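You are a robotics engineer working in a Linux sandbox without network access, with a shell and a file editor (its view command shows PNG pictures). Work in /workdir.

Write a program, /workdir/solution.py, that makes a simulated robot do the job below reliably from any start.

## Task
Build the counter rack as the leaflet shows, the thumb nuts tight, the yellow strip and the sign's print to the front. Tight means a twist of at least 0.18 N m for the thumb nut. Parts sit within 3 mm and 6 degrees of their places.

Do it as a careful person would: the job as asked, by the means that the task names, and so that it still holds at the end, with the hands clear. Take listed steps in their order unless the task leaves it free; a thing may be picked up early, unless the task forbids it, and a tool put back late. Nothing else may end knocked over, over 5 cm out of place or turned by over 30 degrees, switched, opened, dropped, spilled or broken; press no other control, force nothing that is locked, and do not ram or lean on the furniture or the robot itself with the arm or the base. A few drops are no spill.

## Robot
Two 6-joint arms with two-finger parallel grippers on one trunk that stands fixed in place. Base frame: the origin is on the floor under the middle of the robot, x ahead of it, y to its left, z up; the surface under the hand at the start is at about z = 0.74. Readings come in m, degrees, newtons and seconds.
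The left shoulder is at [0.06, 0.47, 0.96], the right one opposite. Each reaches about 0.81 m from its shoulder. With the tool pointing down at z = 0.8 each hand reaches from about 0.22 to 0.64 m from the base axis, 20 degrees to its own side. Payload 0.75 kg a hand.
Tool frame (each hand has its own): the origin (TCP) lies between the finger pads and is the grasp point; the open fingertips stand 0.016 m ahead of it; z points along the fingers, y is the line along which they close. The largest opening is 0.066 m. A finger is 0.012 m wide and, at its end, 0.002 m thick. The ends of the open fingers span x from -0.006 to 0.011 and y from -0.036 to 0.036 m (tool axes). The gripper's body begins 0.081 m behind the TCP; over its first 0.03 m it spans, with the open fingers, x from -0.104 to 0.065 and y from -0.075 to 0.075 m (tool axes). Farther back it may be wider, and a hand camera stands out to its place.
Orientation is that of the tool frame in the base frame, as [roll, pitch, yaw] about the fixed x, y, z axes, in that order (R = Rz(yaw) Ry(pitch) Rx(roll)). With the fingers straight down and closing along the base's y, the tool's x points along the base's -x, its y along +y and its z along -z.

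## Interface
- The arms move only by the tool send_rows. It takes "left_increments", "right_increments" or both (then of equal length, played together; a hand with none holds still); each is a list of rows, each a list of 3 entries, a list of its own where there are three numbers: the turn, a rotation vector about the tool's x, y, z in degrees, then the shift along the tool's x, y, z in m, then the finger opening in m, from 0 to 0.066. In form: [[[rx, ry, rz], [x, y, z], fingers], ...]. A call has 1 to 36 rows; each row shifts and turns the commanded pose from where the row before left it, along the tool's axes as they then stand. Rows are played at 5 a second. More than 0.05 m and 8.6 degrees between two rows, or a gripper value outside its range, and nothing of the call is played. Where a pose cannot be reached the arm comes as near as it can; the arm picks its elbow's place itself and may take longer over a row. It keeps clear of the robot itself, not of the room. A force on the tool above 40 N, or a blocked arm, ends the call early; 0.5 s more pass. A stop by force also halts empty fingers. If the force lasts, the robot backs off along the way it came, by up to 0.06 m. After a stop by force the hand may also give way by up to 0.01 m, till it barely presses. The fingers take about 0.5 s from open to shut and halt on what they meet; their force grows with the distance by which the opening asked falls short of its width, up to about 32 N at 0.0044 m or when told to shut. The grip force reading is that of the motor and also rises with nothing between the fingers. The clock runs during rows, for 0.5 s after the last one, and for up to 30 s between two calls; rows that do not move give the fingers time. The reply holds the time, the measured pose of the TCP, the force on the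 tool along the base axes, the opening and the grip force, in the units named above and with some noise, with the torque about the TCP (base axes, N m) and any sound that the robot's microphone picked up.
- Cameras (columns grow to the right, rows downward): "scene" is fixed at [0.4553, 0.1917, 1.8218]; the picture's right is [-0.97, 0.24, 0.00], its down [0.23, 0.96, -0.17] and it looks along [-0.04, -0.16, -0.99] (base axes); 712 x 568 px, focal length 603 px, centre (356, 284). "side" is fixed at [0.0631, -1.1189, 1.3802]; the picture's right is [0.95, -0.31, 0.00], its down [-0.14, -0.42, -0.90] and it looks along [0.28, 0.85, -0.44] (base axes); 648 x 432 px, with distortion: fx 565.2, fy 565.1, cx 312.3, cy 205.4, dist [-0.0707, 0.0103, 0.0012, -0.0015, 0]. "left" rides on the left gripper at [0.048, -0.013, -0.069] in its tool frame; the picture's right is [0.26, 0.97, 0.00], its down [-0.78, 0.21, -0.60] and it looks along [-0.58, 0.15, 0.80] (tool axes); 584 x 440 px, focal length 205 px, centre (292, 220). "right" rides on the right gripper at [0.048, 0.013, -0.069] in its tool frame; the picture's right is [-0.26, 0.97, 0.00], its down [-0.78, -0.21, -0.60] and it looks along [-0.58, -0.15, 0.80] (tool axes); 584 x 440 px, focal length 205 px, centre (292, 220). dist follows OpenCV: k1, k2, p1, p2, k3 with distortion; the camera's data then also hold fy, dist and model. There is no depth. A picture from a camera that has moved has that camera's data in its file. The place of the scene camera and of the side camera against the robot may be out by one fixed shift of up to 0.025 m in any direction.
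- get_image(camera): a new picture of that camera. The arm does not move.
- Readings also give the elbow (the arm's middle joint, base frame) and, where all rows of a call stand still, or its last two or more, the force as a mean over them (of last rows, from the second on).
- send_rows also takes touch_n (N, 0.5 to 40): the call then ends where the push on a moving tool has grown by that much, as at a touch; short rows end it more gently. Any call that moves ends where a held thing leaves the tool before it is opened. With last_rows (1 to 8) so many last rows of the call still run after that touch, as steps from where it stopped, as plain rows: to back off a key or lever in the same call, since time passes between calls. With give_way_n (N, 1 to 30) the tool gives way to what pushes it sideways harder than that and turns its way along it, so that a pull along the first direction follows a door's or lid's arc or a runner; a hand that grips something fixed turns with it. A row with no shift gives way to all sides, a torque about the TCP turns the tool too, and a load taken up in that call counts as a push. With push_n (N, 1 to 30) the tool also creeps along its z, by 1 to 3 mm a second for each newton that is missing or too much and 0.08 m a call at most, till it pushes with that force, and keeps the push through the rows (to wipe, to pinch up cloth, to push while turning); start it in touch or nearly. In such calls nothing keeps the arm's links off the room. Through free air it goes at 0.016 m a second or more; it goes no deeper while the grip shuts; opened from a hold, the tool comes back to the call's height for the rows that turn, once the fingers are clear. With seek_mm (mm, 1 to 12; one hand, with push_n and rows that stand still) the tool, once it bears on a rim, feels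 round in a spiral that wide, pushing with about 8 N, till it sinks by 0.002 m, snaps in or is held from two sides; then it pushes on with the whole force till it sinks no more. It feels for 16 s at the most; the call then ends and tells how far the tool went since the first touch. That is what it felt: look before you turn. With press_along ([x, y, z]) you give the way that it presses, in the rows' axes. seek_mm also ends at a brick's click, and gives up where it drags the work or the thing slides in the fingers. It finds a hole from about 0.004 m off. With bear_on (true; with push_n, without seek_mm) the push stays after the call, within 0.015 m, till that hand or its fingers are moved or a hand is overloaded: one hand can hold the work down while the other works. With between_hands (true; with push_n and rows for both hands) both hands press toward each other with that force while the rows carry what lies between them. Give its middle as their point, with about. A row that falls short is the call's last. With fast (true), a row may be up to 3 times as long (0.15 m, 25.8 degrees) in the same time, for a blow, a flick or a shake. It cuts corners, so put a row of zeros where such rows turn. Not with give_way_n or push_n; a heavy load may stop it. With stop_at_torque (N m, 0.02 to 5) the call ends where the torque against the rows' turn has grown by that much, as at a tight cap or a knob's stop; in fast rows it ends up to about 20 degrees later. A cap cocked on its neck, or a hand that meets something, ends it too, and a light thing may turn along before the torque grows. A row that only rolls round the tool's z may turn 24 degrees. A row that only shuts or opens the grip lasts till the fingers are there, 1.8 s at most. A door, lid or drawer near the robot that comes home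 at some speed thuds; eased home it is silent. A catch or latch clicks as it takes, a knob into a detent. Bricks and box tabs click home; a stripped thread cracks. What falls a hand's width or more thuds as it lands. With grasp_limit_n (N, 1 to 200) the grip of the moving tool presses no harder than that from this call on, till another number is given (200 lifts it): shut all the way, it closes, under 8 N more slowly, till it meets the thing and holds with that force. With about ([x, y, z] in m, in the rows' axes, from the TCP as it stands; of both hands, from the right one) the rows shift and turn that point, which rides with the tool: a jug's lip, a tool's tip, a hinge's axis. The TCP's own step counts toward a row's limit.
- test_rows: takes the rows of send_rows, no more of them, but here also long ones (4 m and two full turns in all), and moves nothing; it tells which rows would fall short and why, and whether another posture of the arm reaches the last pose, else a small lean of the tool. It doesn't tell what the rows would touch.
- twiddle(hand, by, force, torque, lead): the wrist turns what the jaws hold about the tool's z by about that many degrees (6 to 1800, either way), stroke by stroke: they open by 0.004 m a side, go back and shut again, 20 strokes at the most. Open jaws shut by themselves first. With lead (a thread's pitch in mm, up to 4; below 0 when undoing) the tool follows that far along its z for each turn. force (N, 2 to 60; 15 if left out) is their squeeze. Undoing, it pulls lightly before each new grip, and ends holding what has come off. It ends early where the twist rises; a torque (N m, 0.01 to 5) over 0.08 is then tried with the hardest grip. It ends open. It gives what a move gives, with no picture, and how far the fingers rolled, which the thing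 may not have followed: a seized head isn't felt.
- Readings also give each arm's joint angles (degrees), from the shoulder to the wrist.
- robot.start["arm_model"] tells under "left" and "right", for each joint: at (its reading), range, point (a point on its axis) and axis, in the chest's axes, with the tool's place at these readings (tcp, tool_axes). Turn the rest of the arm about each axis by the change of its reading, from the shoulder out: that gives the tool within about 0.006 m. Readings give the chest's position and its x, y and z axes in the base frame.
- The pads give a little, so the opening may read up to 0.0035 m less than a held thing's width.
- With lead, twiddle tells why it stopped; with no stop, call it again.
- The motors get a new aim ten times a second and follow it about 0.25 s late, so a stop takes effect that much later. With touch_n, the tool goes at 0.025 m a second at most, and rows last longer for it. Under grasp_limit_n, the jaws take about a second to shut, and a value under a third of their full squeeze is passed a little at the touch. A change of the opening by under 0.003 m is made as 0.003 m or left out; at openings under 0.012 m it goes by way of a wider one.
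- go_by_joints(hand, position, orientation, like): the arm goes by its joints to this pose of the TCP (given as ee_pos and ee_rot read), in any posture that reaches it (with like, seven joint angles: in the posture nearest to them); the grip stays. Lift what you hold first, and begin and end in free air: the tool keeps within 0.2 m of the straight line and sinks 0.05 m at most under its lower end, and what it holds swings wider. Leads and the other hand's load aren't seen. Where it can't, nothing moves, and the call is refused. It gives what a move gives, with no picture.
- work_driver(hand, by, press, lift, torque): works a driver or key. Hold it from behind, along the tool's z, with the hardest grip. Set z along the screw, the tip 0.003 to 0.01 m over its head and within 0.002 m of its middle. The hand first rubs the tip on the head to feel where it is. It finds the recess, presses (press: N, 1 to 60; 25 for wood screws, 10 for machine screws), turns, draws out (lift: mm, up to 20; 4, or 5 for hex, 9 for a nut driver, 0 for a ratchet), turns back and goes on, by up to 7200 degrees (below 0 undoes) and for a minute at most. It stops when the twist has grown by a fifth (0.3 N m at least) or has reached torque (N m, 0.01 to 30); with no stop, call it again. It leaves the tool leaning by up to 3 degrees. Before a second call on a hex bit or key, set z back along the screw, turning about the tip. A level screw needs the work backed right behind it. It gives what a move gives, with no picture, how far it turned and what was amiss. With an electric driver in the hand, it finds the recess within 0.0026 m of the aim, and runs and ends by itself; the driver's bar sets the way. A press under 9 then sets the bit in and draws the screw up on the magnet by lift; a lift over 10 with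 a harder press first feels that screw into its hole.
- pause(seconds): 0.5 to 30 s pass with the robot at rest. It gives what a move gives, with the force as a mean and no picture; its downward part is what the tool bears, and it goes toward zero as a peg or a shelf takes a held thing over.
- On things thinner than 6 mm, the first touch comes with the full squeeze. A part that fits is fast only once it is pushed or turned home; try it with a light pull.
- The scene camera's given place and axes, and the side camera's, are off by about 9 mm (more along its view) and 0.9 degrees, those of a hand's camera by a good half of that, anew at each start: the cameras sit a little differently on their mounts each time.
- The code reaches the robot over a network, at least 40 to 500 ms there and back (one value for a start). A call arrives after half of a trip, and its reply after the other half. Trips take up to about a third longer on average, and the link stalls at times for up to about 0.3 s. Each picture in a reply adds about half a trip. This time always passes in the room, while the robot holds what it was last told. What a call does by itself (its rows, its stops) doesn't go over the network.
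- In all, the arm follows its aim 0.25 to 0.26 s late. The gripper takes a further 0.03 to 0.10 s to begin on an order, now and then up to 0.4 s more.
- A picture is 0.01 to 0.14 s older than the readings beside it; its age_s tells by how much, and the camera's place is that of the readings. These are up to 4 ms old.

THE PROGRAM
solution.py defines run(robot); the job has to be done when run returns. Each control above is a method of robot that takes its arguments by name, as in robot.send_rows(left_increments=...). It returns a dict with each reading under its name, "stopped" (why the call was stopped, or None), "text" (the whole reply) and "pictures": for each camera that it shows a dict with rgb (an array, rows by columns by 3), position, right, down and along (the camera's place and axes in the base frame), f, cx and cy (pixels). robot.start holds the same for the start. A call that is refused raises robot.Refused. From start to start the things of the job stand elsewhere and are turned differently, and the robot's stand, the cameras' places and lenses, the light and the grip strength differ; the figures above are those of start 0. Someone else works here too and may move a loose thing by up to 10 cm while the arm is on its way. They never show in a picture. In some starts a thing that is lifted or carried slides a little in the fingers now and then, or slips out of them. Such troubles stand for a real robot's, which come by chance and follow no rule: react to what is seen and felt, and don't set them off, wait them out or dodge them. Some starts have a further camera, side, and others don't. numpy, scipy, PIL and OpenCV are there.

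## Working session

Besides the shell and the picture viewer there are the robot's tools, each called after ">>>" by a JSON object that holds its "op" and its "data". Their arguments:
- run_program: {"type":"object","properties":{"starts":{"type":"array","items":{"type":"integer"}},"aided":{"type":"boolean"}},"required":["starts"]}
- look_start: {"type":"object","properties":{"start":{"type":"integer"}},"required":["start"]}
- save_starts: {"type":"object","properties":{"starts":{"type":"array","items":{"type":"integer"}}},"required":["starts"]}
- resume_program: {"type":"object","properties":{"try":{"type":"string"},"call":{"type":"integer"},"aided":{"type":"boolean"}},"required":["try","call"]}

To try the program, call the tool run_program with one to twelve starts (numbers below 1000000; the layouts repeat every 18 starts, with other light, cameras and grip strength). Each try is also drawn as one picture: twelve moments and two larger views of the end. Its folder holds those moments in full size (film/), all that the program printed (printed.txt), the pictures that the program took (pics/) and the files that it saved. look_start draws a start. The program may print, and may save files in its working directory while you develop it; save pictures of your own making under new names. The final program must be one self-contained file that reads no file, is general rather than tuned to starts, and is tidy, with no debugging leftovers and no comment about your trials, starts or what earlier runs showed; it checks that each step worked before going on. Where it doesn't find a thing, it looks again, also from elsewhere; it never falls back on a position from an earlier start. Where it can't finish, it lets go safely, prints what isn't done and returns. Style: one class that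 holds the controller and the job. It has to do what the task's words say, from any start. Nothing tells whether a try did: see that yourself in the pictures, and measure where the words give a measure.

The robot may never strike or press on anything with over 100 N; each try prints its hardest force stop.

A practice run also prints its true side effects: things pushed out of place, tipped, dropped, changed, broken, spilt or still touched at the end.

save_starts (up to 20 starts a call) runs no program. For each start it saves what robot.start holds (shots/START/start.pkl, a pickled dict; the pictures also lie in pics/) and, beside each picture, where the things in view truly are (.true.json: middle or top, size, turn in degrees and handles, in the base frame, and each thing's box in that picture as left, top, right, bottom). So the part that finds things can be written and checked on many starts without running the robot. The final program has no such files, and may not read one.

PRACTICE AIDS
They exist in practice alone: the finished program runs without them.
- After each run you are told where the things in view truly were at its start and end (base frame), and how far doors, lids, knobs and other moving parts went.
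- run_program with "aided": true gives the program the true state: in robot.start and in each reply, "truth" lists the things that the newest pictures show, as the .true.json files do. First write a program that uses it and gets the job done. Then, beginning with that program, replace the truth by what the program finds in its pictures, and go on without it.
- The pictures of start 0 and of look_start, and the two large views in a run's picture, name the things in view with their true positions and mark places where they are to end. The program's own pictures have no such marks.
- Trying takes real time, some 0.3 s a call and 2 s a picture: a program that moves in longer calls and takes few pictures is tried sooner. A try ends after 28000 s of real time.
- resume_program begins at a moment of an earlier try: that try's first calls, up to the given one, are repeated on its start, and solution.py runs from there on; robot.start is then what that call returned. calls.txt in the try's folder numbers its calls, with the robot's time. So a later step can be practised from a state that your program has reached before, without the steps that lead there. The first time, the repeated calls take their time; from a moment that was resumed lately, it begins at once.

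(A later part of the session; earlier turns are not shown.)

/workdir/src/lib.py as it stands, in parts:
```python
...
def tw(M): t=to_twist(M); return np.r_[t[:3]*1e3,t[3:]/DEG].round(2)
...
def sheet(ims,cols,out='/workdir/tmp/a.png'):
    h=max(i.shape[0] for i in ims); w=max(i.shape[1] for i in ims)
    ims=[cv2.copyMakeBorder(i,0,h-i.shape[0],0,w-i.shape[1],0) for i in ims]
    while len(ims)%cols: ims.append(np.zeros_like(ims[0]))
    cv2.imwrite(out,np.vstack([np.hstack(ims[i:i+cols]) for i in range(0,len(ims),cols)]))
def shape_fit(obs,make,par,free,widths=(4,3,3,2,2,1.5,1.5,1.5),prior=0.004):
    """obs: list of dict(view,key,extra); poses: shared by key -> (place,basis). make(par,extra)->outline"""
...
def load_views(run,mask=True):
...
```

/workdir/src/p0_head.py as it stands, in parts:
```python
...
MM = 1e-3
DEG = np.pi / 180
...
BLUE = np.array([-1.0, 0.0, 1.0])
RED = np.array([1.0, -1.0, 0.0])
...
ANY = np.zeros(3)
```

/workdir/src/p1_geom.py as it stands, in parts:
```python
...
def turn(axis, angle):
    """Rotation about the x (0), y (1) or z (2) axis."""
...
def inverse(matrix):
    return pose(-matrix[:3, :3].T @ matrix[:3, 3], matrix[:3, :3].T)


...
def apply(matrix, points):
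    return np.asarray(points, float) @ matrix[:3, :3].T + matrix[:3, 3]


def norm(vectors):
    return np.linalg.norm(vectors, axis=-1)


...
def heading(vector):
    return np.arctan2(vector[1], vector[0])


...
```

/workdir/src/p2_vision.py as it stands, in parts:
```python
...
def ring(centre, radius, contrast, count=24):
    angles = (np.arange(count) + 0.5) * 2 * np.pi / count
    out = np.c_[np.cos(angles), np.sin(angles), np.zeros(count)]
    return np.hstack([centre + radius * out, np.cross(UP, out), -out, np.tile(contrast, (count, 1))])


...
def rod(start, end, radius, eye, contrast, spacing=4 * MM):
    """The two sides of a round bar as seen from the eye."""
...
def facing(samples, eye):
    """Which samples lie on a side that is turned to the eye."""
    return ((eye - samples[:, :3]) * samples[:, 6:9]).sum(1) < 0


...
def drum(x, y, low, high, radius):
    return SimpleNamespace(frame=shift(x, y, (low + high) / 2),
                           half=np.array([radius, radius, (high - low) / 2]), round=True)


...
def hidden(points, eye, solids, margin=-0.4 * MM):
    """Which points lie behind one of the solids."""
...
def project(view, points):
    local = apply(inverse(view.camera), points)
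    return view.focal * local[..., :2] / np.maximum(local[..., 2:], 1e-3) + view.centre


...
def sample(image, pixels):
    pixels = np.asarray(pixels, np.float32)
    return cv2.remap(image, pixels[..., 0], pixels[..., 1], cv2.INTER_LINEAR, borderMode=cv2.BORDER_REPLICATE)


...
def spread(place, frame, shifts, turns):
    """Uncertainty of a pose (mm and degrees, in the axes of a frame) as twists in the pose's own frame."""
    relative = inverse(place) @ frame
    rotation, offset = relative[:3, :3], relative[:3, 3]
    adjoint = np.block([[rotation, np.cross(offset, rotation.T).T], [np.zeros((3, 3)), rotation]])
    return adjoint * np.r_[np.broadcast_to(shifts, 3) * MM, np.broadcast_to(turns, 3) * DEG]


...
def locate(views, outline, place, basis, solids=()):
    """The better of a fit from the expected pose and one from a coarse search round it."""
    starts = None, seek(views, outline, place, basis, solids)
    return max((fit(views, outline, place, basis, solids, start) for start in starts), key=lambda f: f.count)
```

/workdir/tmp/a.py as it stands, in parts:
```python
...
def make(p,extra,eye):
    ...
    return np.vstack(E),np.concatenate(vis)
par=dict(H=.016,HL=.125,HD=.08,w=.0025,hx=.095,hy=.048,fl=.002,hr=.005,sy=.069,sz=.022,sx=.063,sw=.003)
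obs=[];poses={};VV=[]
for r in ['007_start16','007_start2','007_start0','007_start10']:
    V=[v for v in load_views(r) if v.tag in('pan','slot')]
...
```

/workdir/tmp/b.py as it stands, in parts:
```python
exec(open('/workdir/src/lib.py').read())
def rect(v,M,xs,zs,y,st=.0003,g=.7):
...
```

View /workdir/tmp/a.png

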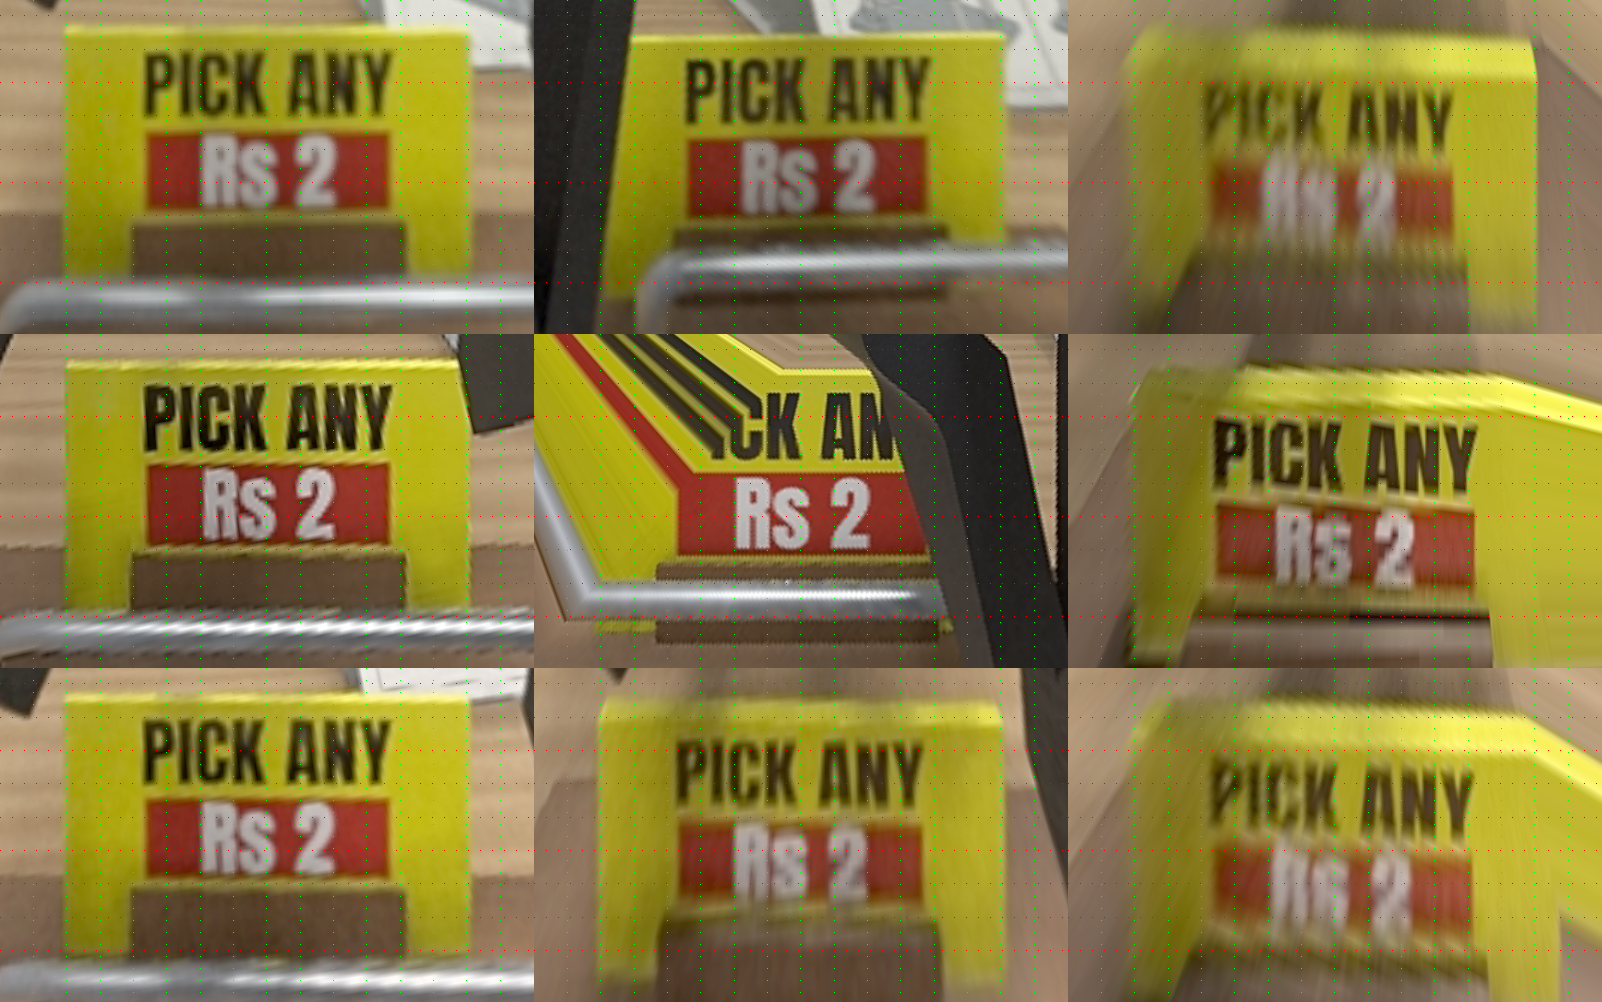

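```bash
cd /workdir; cat > tmp/c.py <<'EOF'
src=open('/workdir/tmp/a.py').read().split('par=dict(')[0]; exec(src)
par=dict(H=.016,HL=.125,HD=.08,w=.0027,hx=.095,hy=.048,fl=.0015,hr=.0045,sy=.0705,sz=.022,sx=.0605,sw=.003)
obs=[];poses={};VV=[]
for r in ['007_start16','007_start2','007_start0','007_start10']:
    V=[v for v in load_views(r) if v.tag in('pan','slot')]
    P=[p for k,p in V[0].parts if k=='pan'][0]
    ol=lambda e:(lambda S,m:S[m])(*make(par,0,e))
    f=locate(V[:4],ol,P,spread(P,P,(10,10,2),(.5,.5,2)))
    for v in V:
        g=locate([v],ol,f.place,spread(f.place,v.camera,1.5,.5))
        if g.share>.9 and g.count>120: poses[v.file]=(g.place,spread(g.place,v.camera,1,.3)); obs.append(dict(view=v,key=v.file,extra=1)); VV.append(v)
par,PP,st=shape_fit((obs,poses),make,par,['sy','sz','sx','sw'],widths=(2,2,1.5,1.5,1.5)); print(st)
ims=[]
for v in VV:
    eye=apply(inverse(PP[v.file]),v.camera[:3,3])
    if eye[2]>.2: continue
    for x0 in(-.072,.044):
        xs=np.arange(x0,x0+.028,.0001); ys=np.arange(.062,.082,.0001)
        G=np.stack(np.meshgrid(xs,ys),-1); G=np.dstack([G,np.full(G.shape[:2],.0215)])
        im=sample(np.ascontiguousarray(v.rgb),project(v,apply(PP[v.file],G))); im=(255*(im[...,::-1]/255.)**.6).astype(np.uint8)
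        for y in(.065,.07,.075,.08): im[int((y-.062)/.0001),::6]=(0,0,255)
        for x in(-.065,-.06,.06,.065):
            if 0<x-x0<.028: im[::4,int((x-x0)/.0001)]=(0,255,0)
        cv2.putText(im,str((eye*1e3).round()),(2,14),0,.45,(0,255,255),1)
        ims.append(im)
sheet(ims[:30],6)
EOF
python3 tmp/c.py | cut -c1-400
```

```text
sy=70.48(0.02) sz=21.80(0.08) sx=61.05(0.08) sw=3.25(0.01)
[(364, 346), (237, 234), (299, 293), (245, 237), (292, 247), (199, 180), (308, 307), (231, 226), (292, 285), (244, 241), (276, 232), (190, 175), (298, 285), (259, 256), (269, 251), (229, 226), (206, 178), (211, 184), (261, 235), (310, 288), (251, 244), (336, 328), (228, 224)]
```

View /workdir/tmp/a.png

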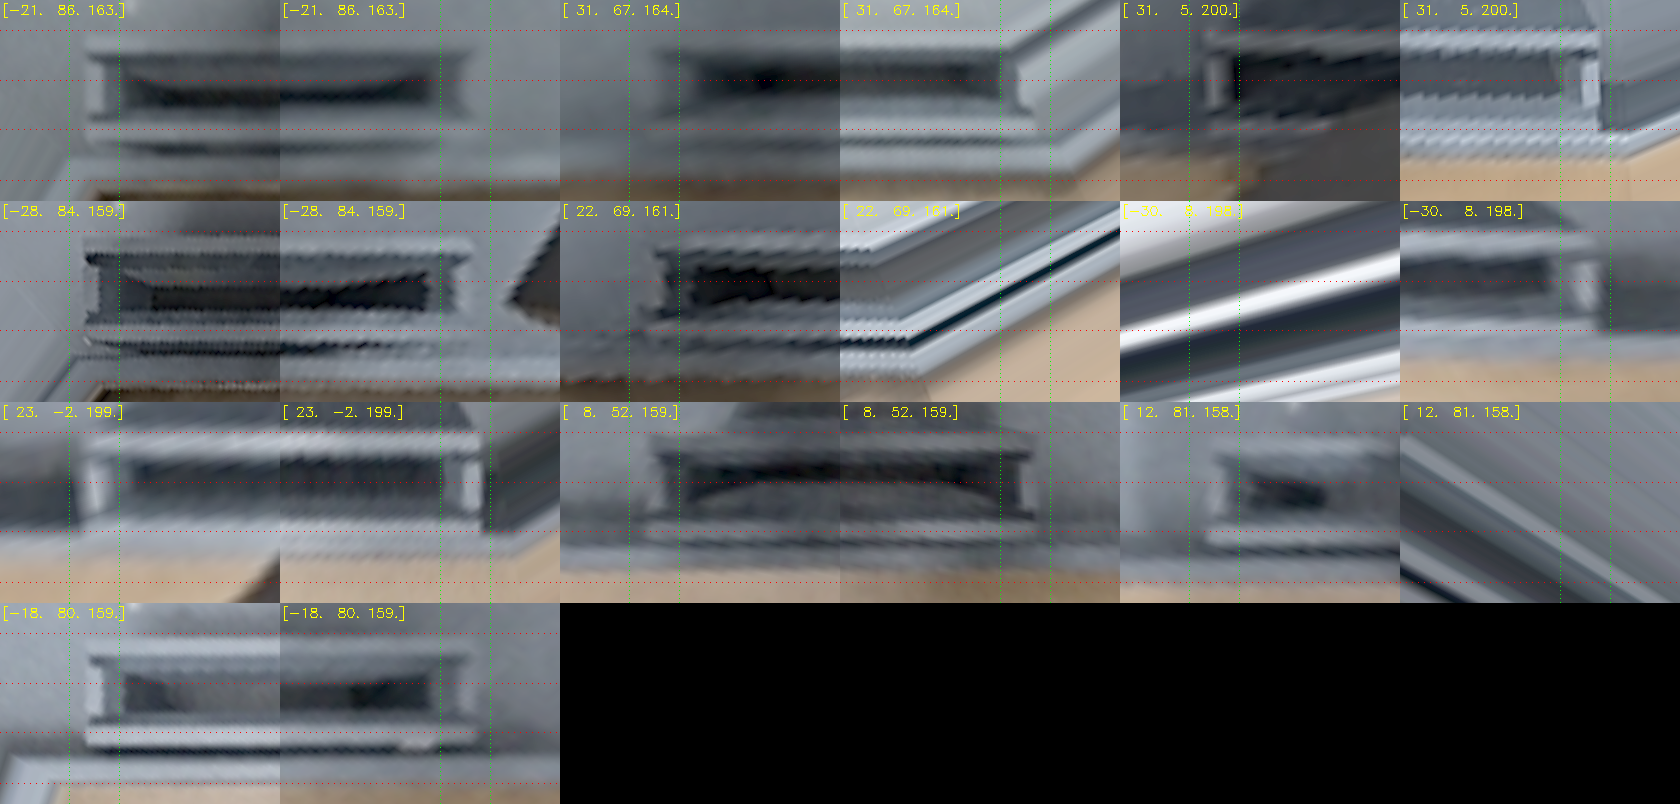

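```bash
cd /workdir; cat > tmp/d.py <<'EOF'
exec(open('/workdir/src/lib.py').read())
def rect(v,M,xs,zs,st=.00025,g=.7):
    # plane through the part's axis, facing the camera
    e=apply(inverse(M),v.camera[:3,3]); M=M@turn(2,heading(e)+np.pi/2)
    X,Z=np.meshgrid(np.arange(*xs,st),np.arange(zs[1],zs[0],-st)); G=np.dstack([X,0*X,Z])
    im=sample(np.ascontiguousarray(v.rgb),project(v,apply(M,G))); im=(255*(im[...,::-1]/255.)**g).astype(np.uint8)
    for z in np.arange(np.ceil(zs[0]*200)/200,zs[1],.005): im[min(im.shape[0]-1,int((zs[1]-z)/st)),::10]=(0,0,255) if round(z*1000)%10==0 else (255,0,0)
    for x in (-.014,-.01,0,.01,.014): im[::10,int((x-xs[0])/st)]=(0,255,0)
    cv2.putText(im,'%d'%(np.arctan2(e[2]-zs[1],norm(e[:2]))/DEG),(2,14),0,.45,(0,255,255),1)
    return im
def post(p,extra,eye):
    S=ring((0,0,p['zs']),p['r'],BLUE,24); R=rod((0,0,p['zs']+.002),(0,0,p['zt']-.001),p['rs'],eye,ANY,1)
    T=ring((0,0,p['zt']),p['rt'],ANY,8)
    vis=np.r_[~hidden(S[:,:3],eye,[drum(0,0,.12,.138,.003)],MM),np.ones(len(R),bool)*(norm(eye[:2])>.5*(eye[2]-.13)),np.ones(8,bool)]
    return np.vstack([S,R,T]),vis
def nut(p,extra,eye):
    S=ring((0,0,p['zt']),p['r'],RED,24); B=ring((0,0,p['zb']),p['r'],RED,24); N=ring((0,0,0),p['rn'],RED,24)
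    return np.vstack([S,B,N]),np.r_[~facing(S,eye),facing(B,eye)&hidden(B[:,:3],eye,[drum(0,0,0,.015,.0111)],0)==False,facing(N,eye)&~hidden(N[:,:3],eye,[drum(0,0,.017,.031,.014)],MM)]&np.r_[np.ones(24,bool),facing(B,eye),np.ones(24,bool)]
pp=dict(zs=.12,zt=.138,r=.01,rs=.003,rt=.0022); pn=dict(zt=.030,r=.0137,zb=.017,rn=.011)
ims=[];ims2=[];obs=[];poses={};obs2=[];poses2={}
for r in ['007_start16','007_start2','007_start10']:
    V=[v for v in load_views(r) if v.tag in('posts','nut')]
    for k,(kind,P) in enumerate(V[0].parts):
        if kind=='post':
            ol=lambda e:(lambda S,m:S[m])(*post(pp,0,e))
            f=locate(V[:5],ol,P,spread(P,P,(10,10,3),0)[:,:3]); print('post',f.count,round(f.share,2),tw(inverse(P)@f.place)[:3])
            poses[r,k]=(f.place,spread(P,P,(2,2,.01),0)[:,:3]); obs+=[dict(view=v,key=(r,k)) for v in V[:5]]
            if r!='007_start10': ims.append(rect(V[4],f.place,(-.02,.02),(.1,.15)))
        if kind=='nut':
            ol=lambda e:(lambda S,m:S[m])(*nut(pn,0,e))
            f=locate(V,ol,P,spread(P,P,(10,10,3),0)[:,:3]); print('nut',f.count,round(f.share,2),tw(inverse(P)@f.place)[:3])
            poses2[r,k]=(f.place,spread(P,P,(2,2,1),0)[:,:3]); obs2+=[dict(view=v,key=(r,k)) for v in V]
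            if r!='007_start10': ims2.append(rect(V[5 if k%2 else 7],f.place,(-.02,.02),(-.01,.04)))
shape_fit((obs,poses),post,pp,['zs','zt','r','rs','rt']); shape_fit((obs2,poses2),nut,pn,['zt','r','zb','rn'])
sheet(ims+ims2,8)
EOF
python3 tmp/d.py | cut -c1-400
```

```text
post 47 0.42 [-5.97  2.8   0.4 ]
post 105 0.64 [-4.26  4.06  3.34]
post 125 0.74 [-4.01  5.9   3.47]
post 67 0.84 [-3.74  7.77  2.81]
nut 104 0.49 [ 1.97 -2.85  1.54]
nut 123 0.58 [-4.22 -1.94  1.73]
nut 132 0.61 [-3.29 -5.17  0.84]
nut 122 0.64 [ 1.86 -6.88 -1.66]
post 45 0.52 [-1.08 -7.33  3.56]
post 93 0.61 [ 0.19 -7.25  4.59]
post 102 0.65 [ 1.58 -7.    5.74]
post 38 0.45 [ 1.98 -5.46  3.87]
nut 62 0.31 [6.72 3.31 2.61]
nut 90 0.42 [-0.71  7.3   1.84]
nut 91 0.54 [ 3.48 -6.93 -0.79]
nut 66 0.39 [-3.99 -7.76 -2.77]
post 52 0.5 [-10.89   6.07   2.02]
post 86 0.54 [-10.73   6.33   2.97]
post 99 0.6 [-10.87   7.62   2.53]
post 63 0.68 [-11.16   8.41   4.79]
nut 132 0.62 [-9.83  7.65 -2.13]
nut 130 0.59 [10.13 -6.5  -1.67]
nut 110 0.53 [10.32 -7.33 -1.61]
nut 103 0.54 [ 9.83 -8.21 -1.22]
zs=120.47(0.08) zt=136.20(0.12) r=10.06(0.02) rs=2.89(0.04) rt=2.26(0.04)
zt=30.23(0.19) r=13.53(0.03) zb=17.51(0.22) rn=10.66(0.07)
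```

View /workdir/tmp/a.png

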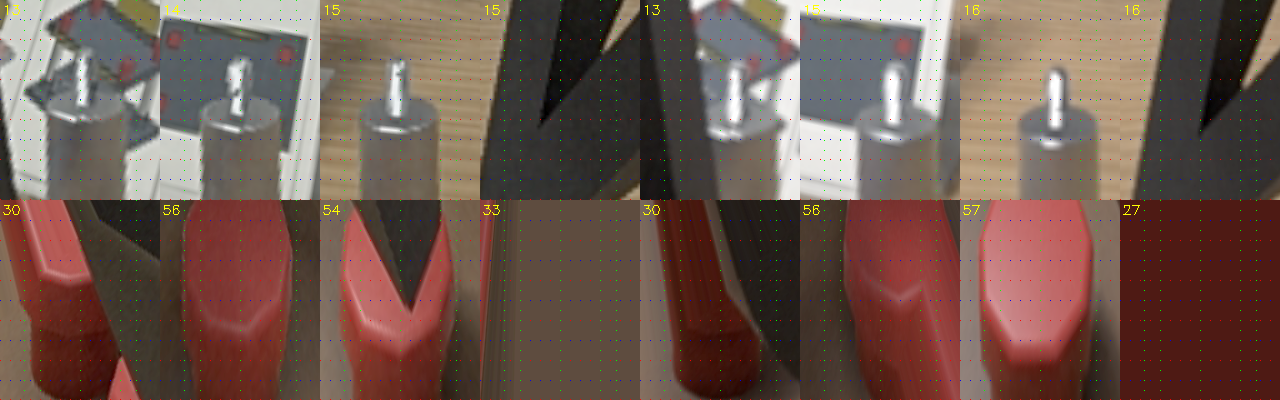

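```bash
cd /workdir; cat > tmp/e.py <<'EOF'
exec(open('/workdir/src/lib.py').read())
for n in range(18):
    T={}
    for cam in('scene','side','left','right'):
        try: th=json.load(open(f'/workdir/shots/{n}/pics/000_{cam}.true.json'))['things']
        except Exception: continue
        for t in th: T[t['name'],tuple(t['centre'])]=t
    g=lambda k:[t for (m,_),t in T.items() if m==k]
    f=lambda t:'(%.3f %.3f %4d)'%(*t['centre'][:2],t.get('yaw',0))
    print(n,'base',*map(f,g('rack base')),'pb',*map(f,g('post board')),'pan',*map(f,g('top pan')),'sb',*map(f,g('sign board')),'nuts',*['(%.2f %.2f t%d)'%(*t['centre'][:2],t.get('tilt',0)) for t in g('thumb nut')])
EOF
python3 tmp/e.py | cut -c1-260
```

```text
0 base (0.438 0.030  -90) pb (0.438 -0.255  -90) pan (0.345 0.331   97) sb (0.526 0.312  -97) nuts (0.38 -0.13 t106) (0.40 -0.23 t0) (0.40 -0.28 t0) (0.36 -0.42 t180)
1 base (0.488 0.030  -90) pb (0.488 -0.255  -90) pan (0.409 0.320 -104) sb (0.583 0.310  -90) nuts (0.47 -0.17 t0) (0.46 -0.22 t0) (0.45 -0.28 t0) (0.45 -0.34 t0)
2 base (0.468 0.025   90) pb pan (0.458 0.314 -104) sb nuts (0.52 -0.17 t0) (0.50 -0.23 t0) (0.50 -0.28 t0) (0.50 -0.36 t0)
3 base (0.488 0.030  -90) pb (0.478 -0.253  -92) pan (0.400 0.320   94) sb (0.592 0.353  -97) nuts (0.42 -0.15 t0) (0.44 -0.22 t0) (0.44 -0.28 t0) (0.43 -0.34 t0)
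4 base (0.355 0.110  -88) pb (0.388 -0.205  -90) pan (0.331 0.383  -93) sb (0.513 0.430 -100) nuts (0.36 -0.11 t0) (0.36 -0.18 t0) (0.35 -0.23 t0) (0.35 -0.29 t0)
5 base (0.419 0.039 -113) pb pan (0.402 0.333  -85) sb (0.578 0.310  -93) nuts (0.46 -0.16 t0) (0.46 -0.22 t0) (0.45 -0.28 t0) (0.46 -0.37 t0)
6 base (0.404 0.093  -91) pb (0.432 -0.208  -87) pan (0.359 0.409  -79) sb nuts (0.39 -0.13 t0) (0.39 -0.18 t0) (0.39 -0.24 t0) (0.42 -0.31 t0)
7 base (0.488 0.080  -90) pb (0.479 -0.205  -87) pan (0.391 0.353  -89) sb nuts (0.43 -0.12 t0) (0.44 -0.18 t0) (0.46 -0.24 t0) (0.44 -0.29 t0)
8 base (0.479 0.029  100) pb (0.538 -0.255  -90) pan (0.459 0.332   77) sb nuts (0.50 -0.17 t0) (0.50 -0.23 t0) (0.50 -0.28 t0) (0.50 -0.34 t0)
9 base (0.438 0.130  -90) pb (0.429 -0.155  -94) pan (0.366 0.434  -90) sb (0.547 0.457  -77) nuts (0.40 -0.07 t0) (0.39 -0.12 t0) (0.39 -0.18 t0) (0.37 -0.26 t0)
10 base (0.538 0.080  -90) pb pan (0.454 0.426  -85) sb nuts (0.51 -0.12 t0) (0.50 -0.18 t0) (0.50 -0.23 t0) (0.50 -0.29 t0)
11 base (0.427 0.042  -81) pb (0.488 -0.255  -90) pan (0.430 0.382  -90) sb (0.594 0.361  -86) nuts (0.47 -0.09 t180) (0.46 -0.20 t0) (0.45 -0.27 t0) (0.45 -0.35 t0)
12 base (0.488 0.030  -90) pb (0.488 -0.255  -90) pan (0.423 0.391  -86) sb nuts (0.41 -0.14 t0) (0.45 -0.20 t0) (0.46 -0.27 t0) (0.46 -0.36 t0)
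13 base (0.538 0.080  -90) pb pan (0.472 0.362  -90) sb (0.637 0.374  -91) nuts (0.50 -0.10 t0) (0.49 -0.15 t0) (0.50 -0.23 t0) (0.50 -0.32 t0)
14 base (0.488 0.130  -90) pb pan (0.421 0.465  -87) sb (0.579 0.406  -93) nuts (0.45 -0.05 t0) (0.45 -0.13 t0) (0.45 -0.18 t0) (0.45 -0.24 t0)
15 base (0.459 0.051  -90) pb (0.488 -0.255  -90) pan (0.400 0.390  -98) sb (0.574 0.312  -91) nuts (0.45 -0.17 t0) (0.45 -0.23 t0) (0.46 -0.29 t0) (0.45 -0.34 t0)
16 base (0.488 0.030  -90) pb (0.488 -0.255  -90) pan (0.401 0.394  -91) sb (0.580 0.310  -90) nuts (0.45 -0.17 t0) (0.46 -0.22 t0) (0.46 -0.28 t0) (0.45 -0.34 t0)
17 base (0.488 0.030  -90) pb (0.478 -0.262  -91) pan (0.416 0.344  -88) sb nuts (0.43 -0.18 t0) (0.44 -0.23 t0) (0.44 -0.29 t0) (0.44 -0.35 t0)
```

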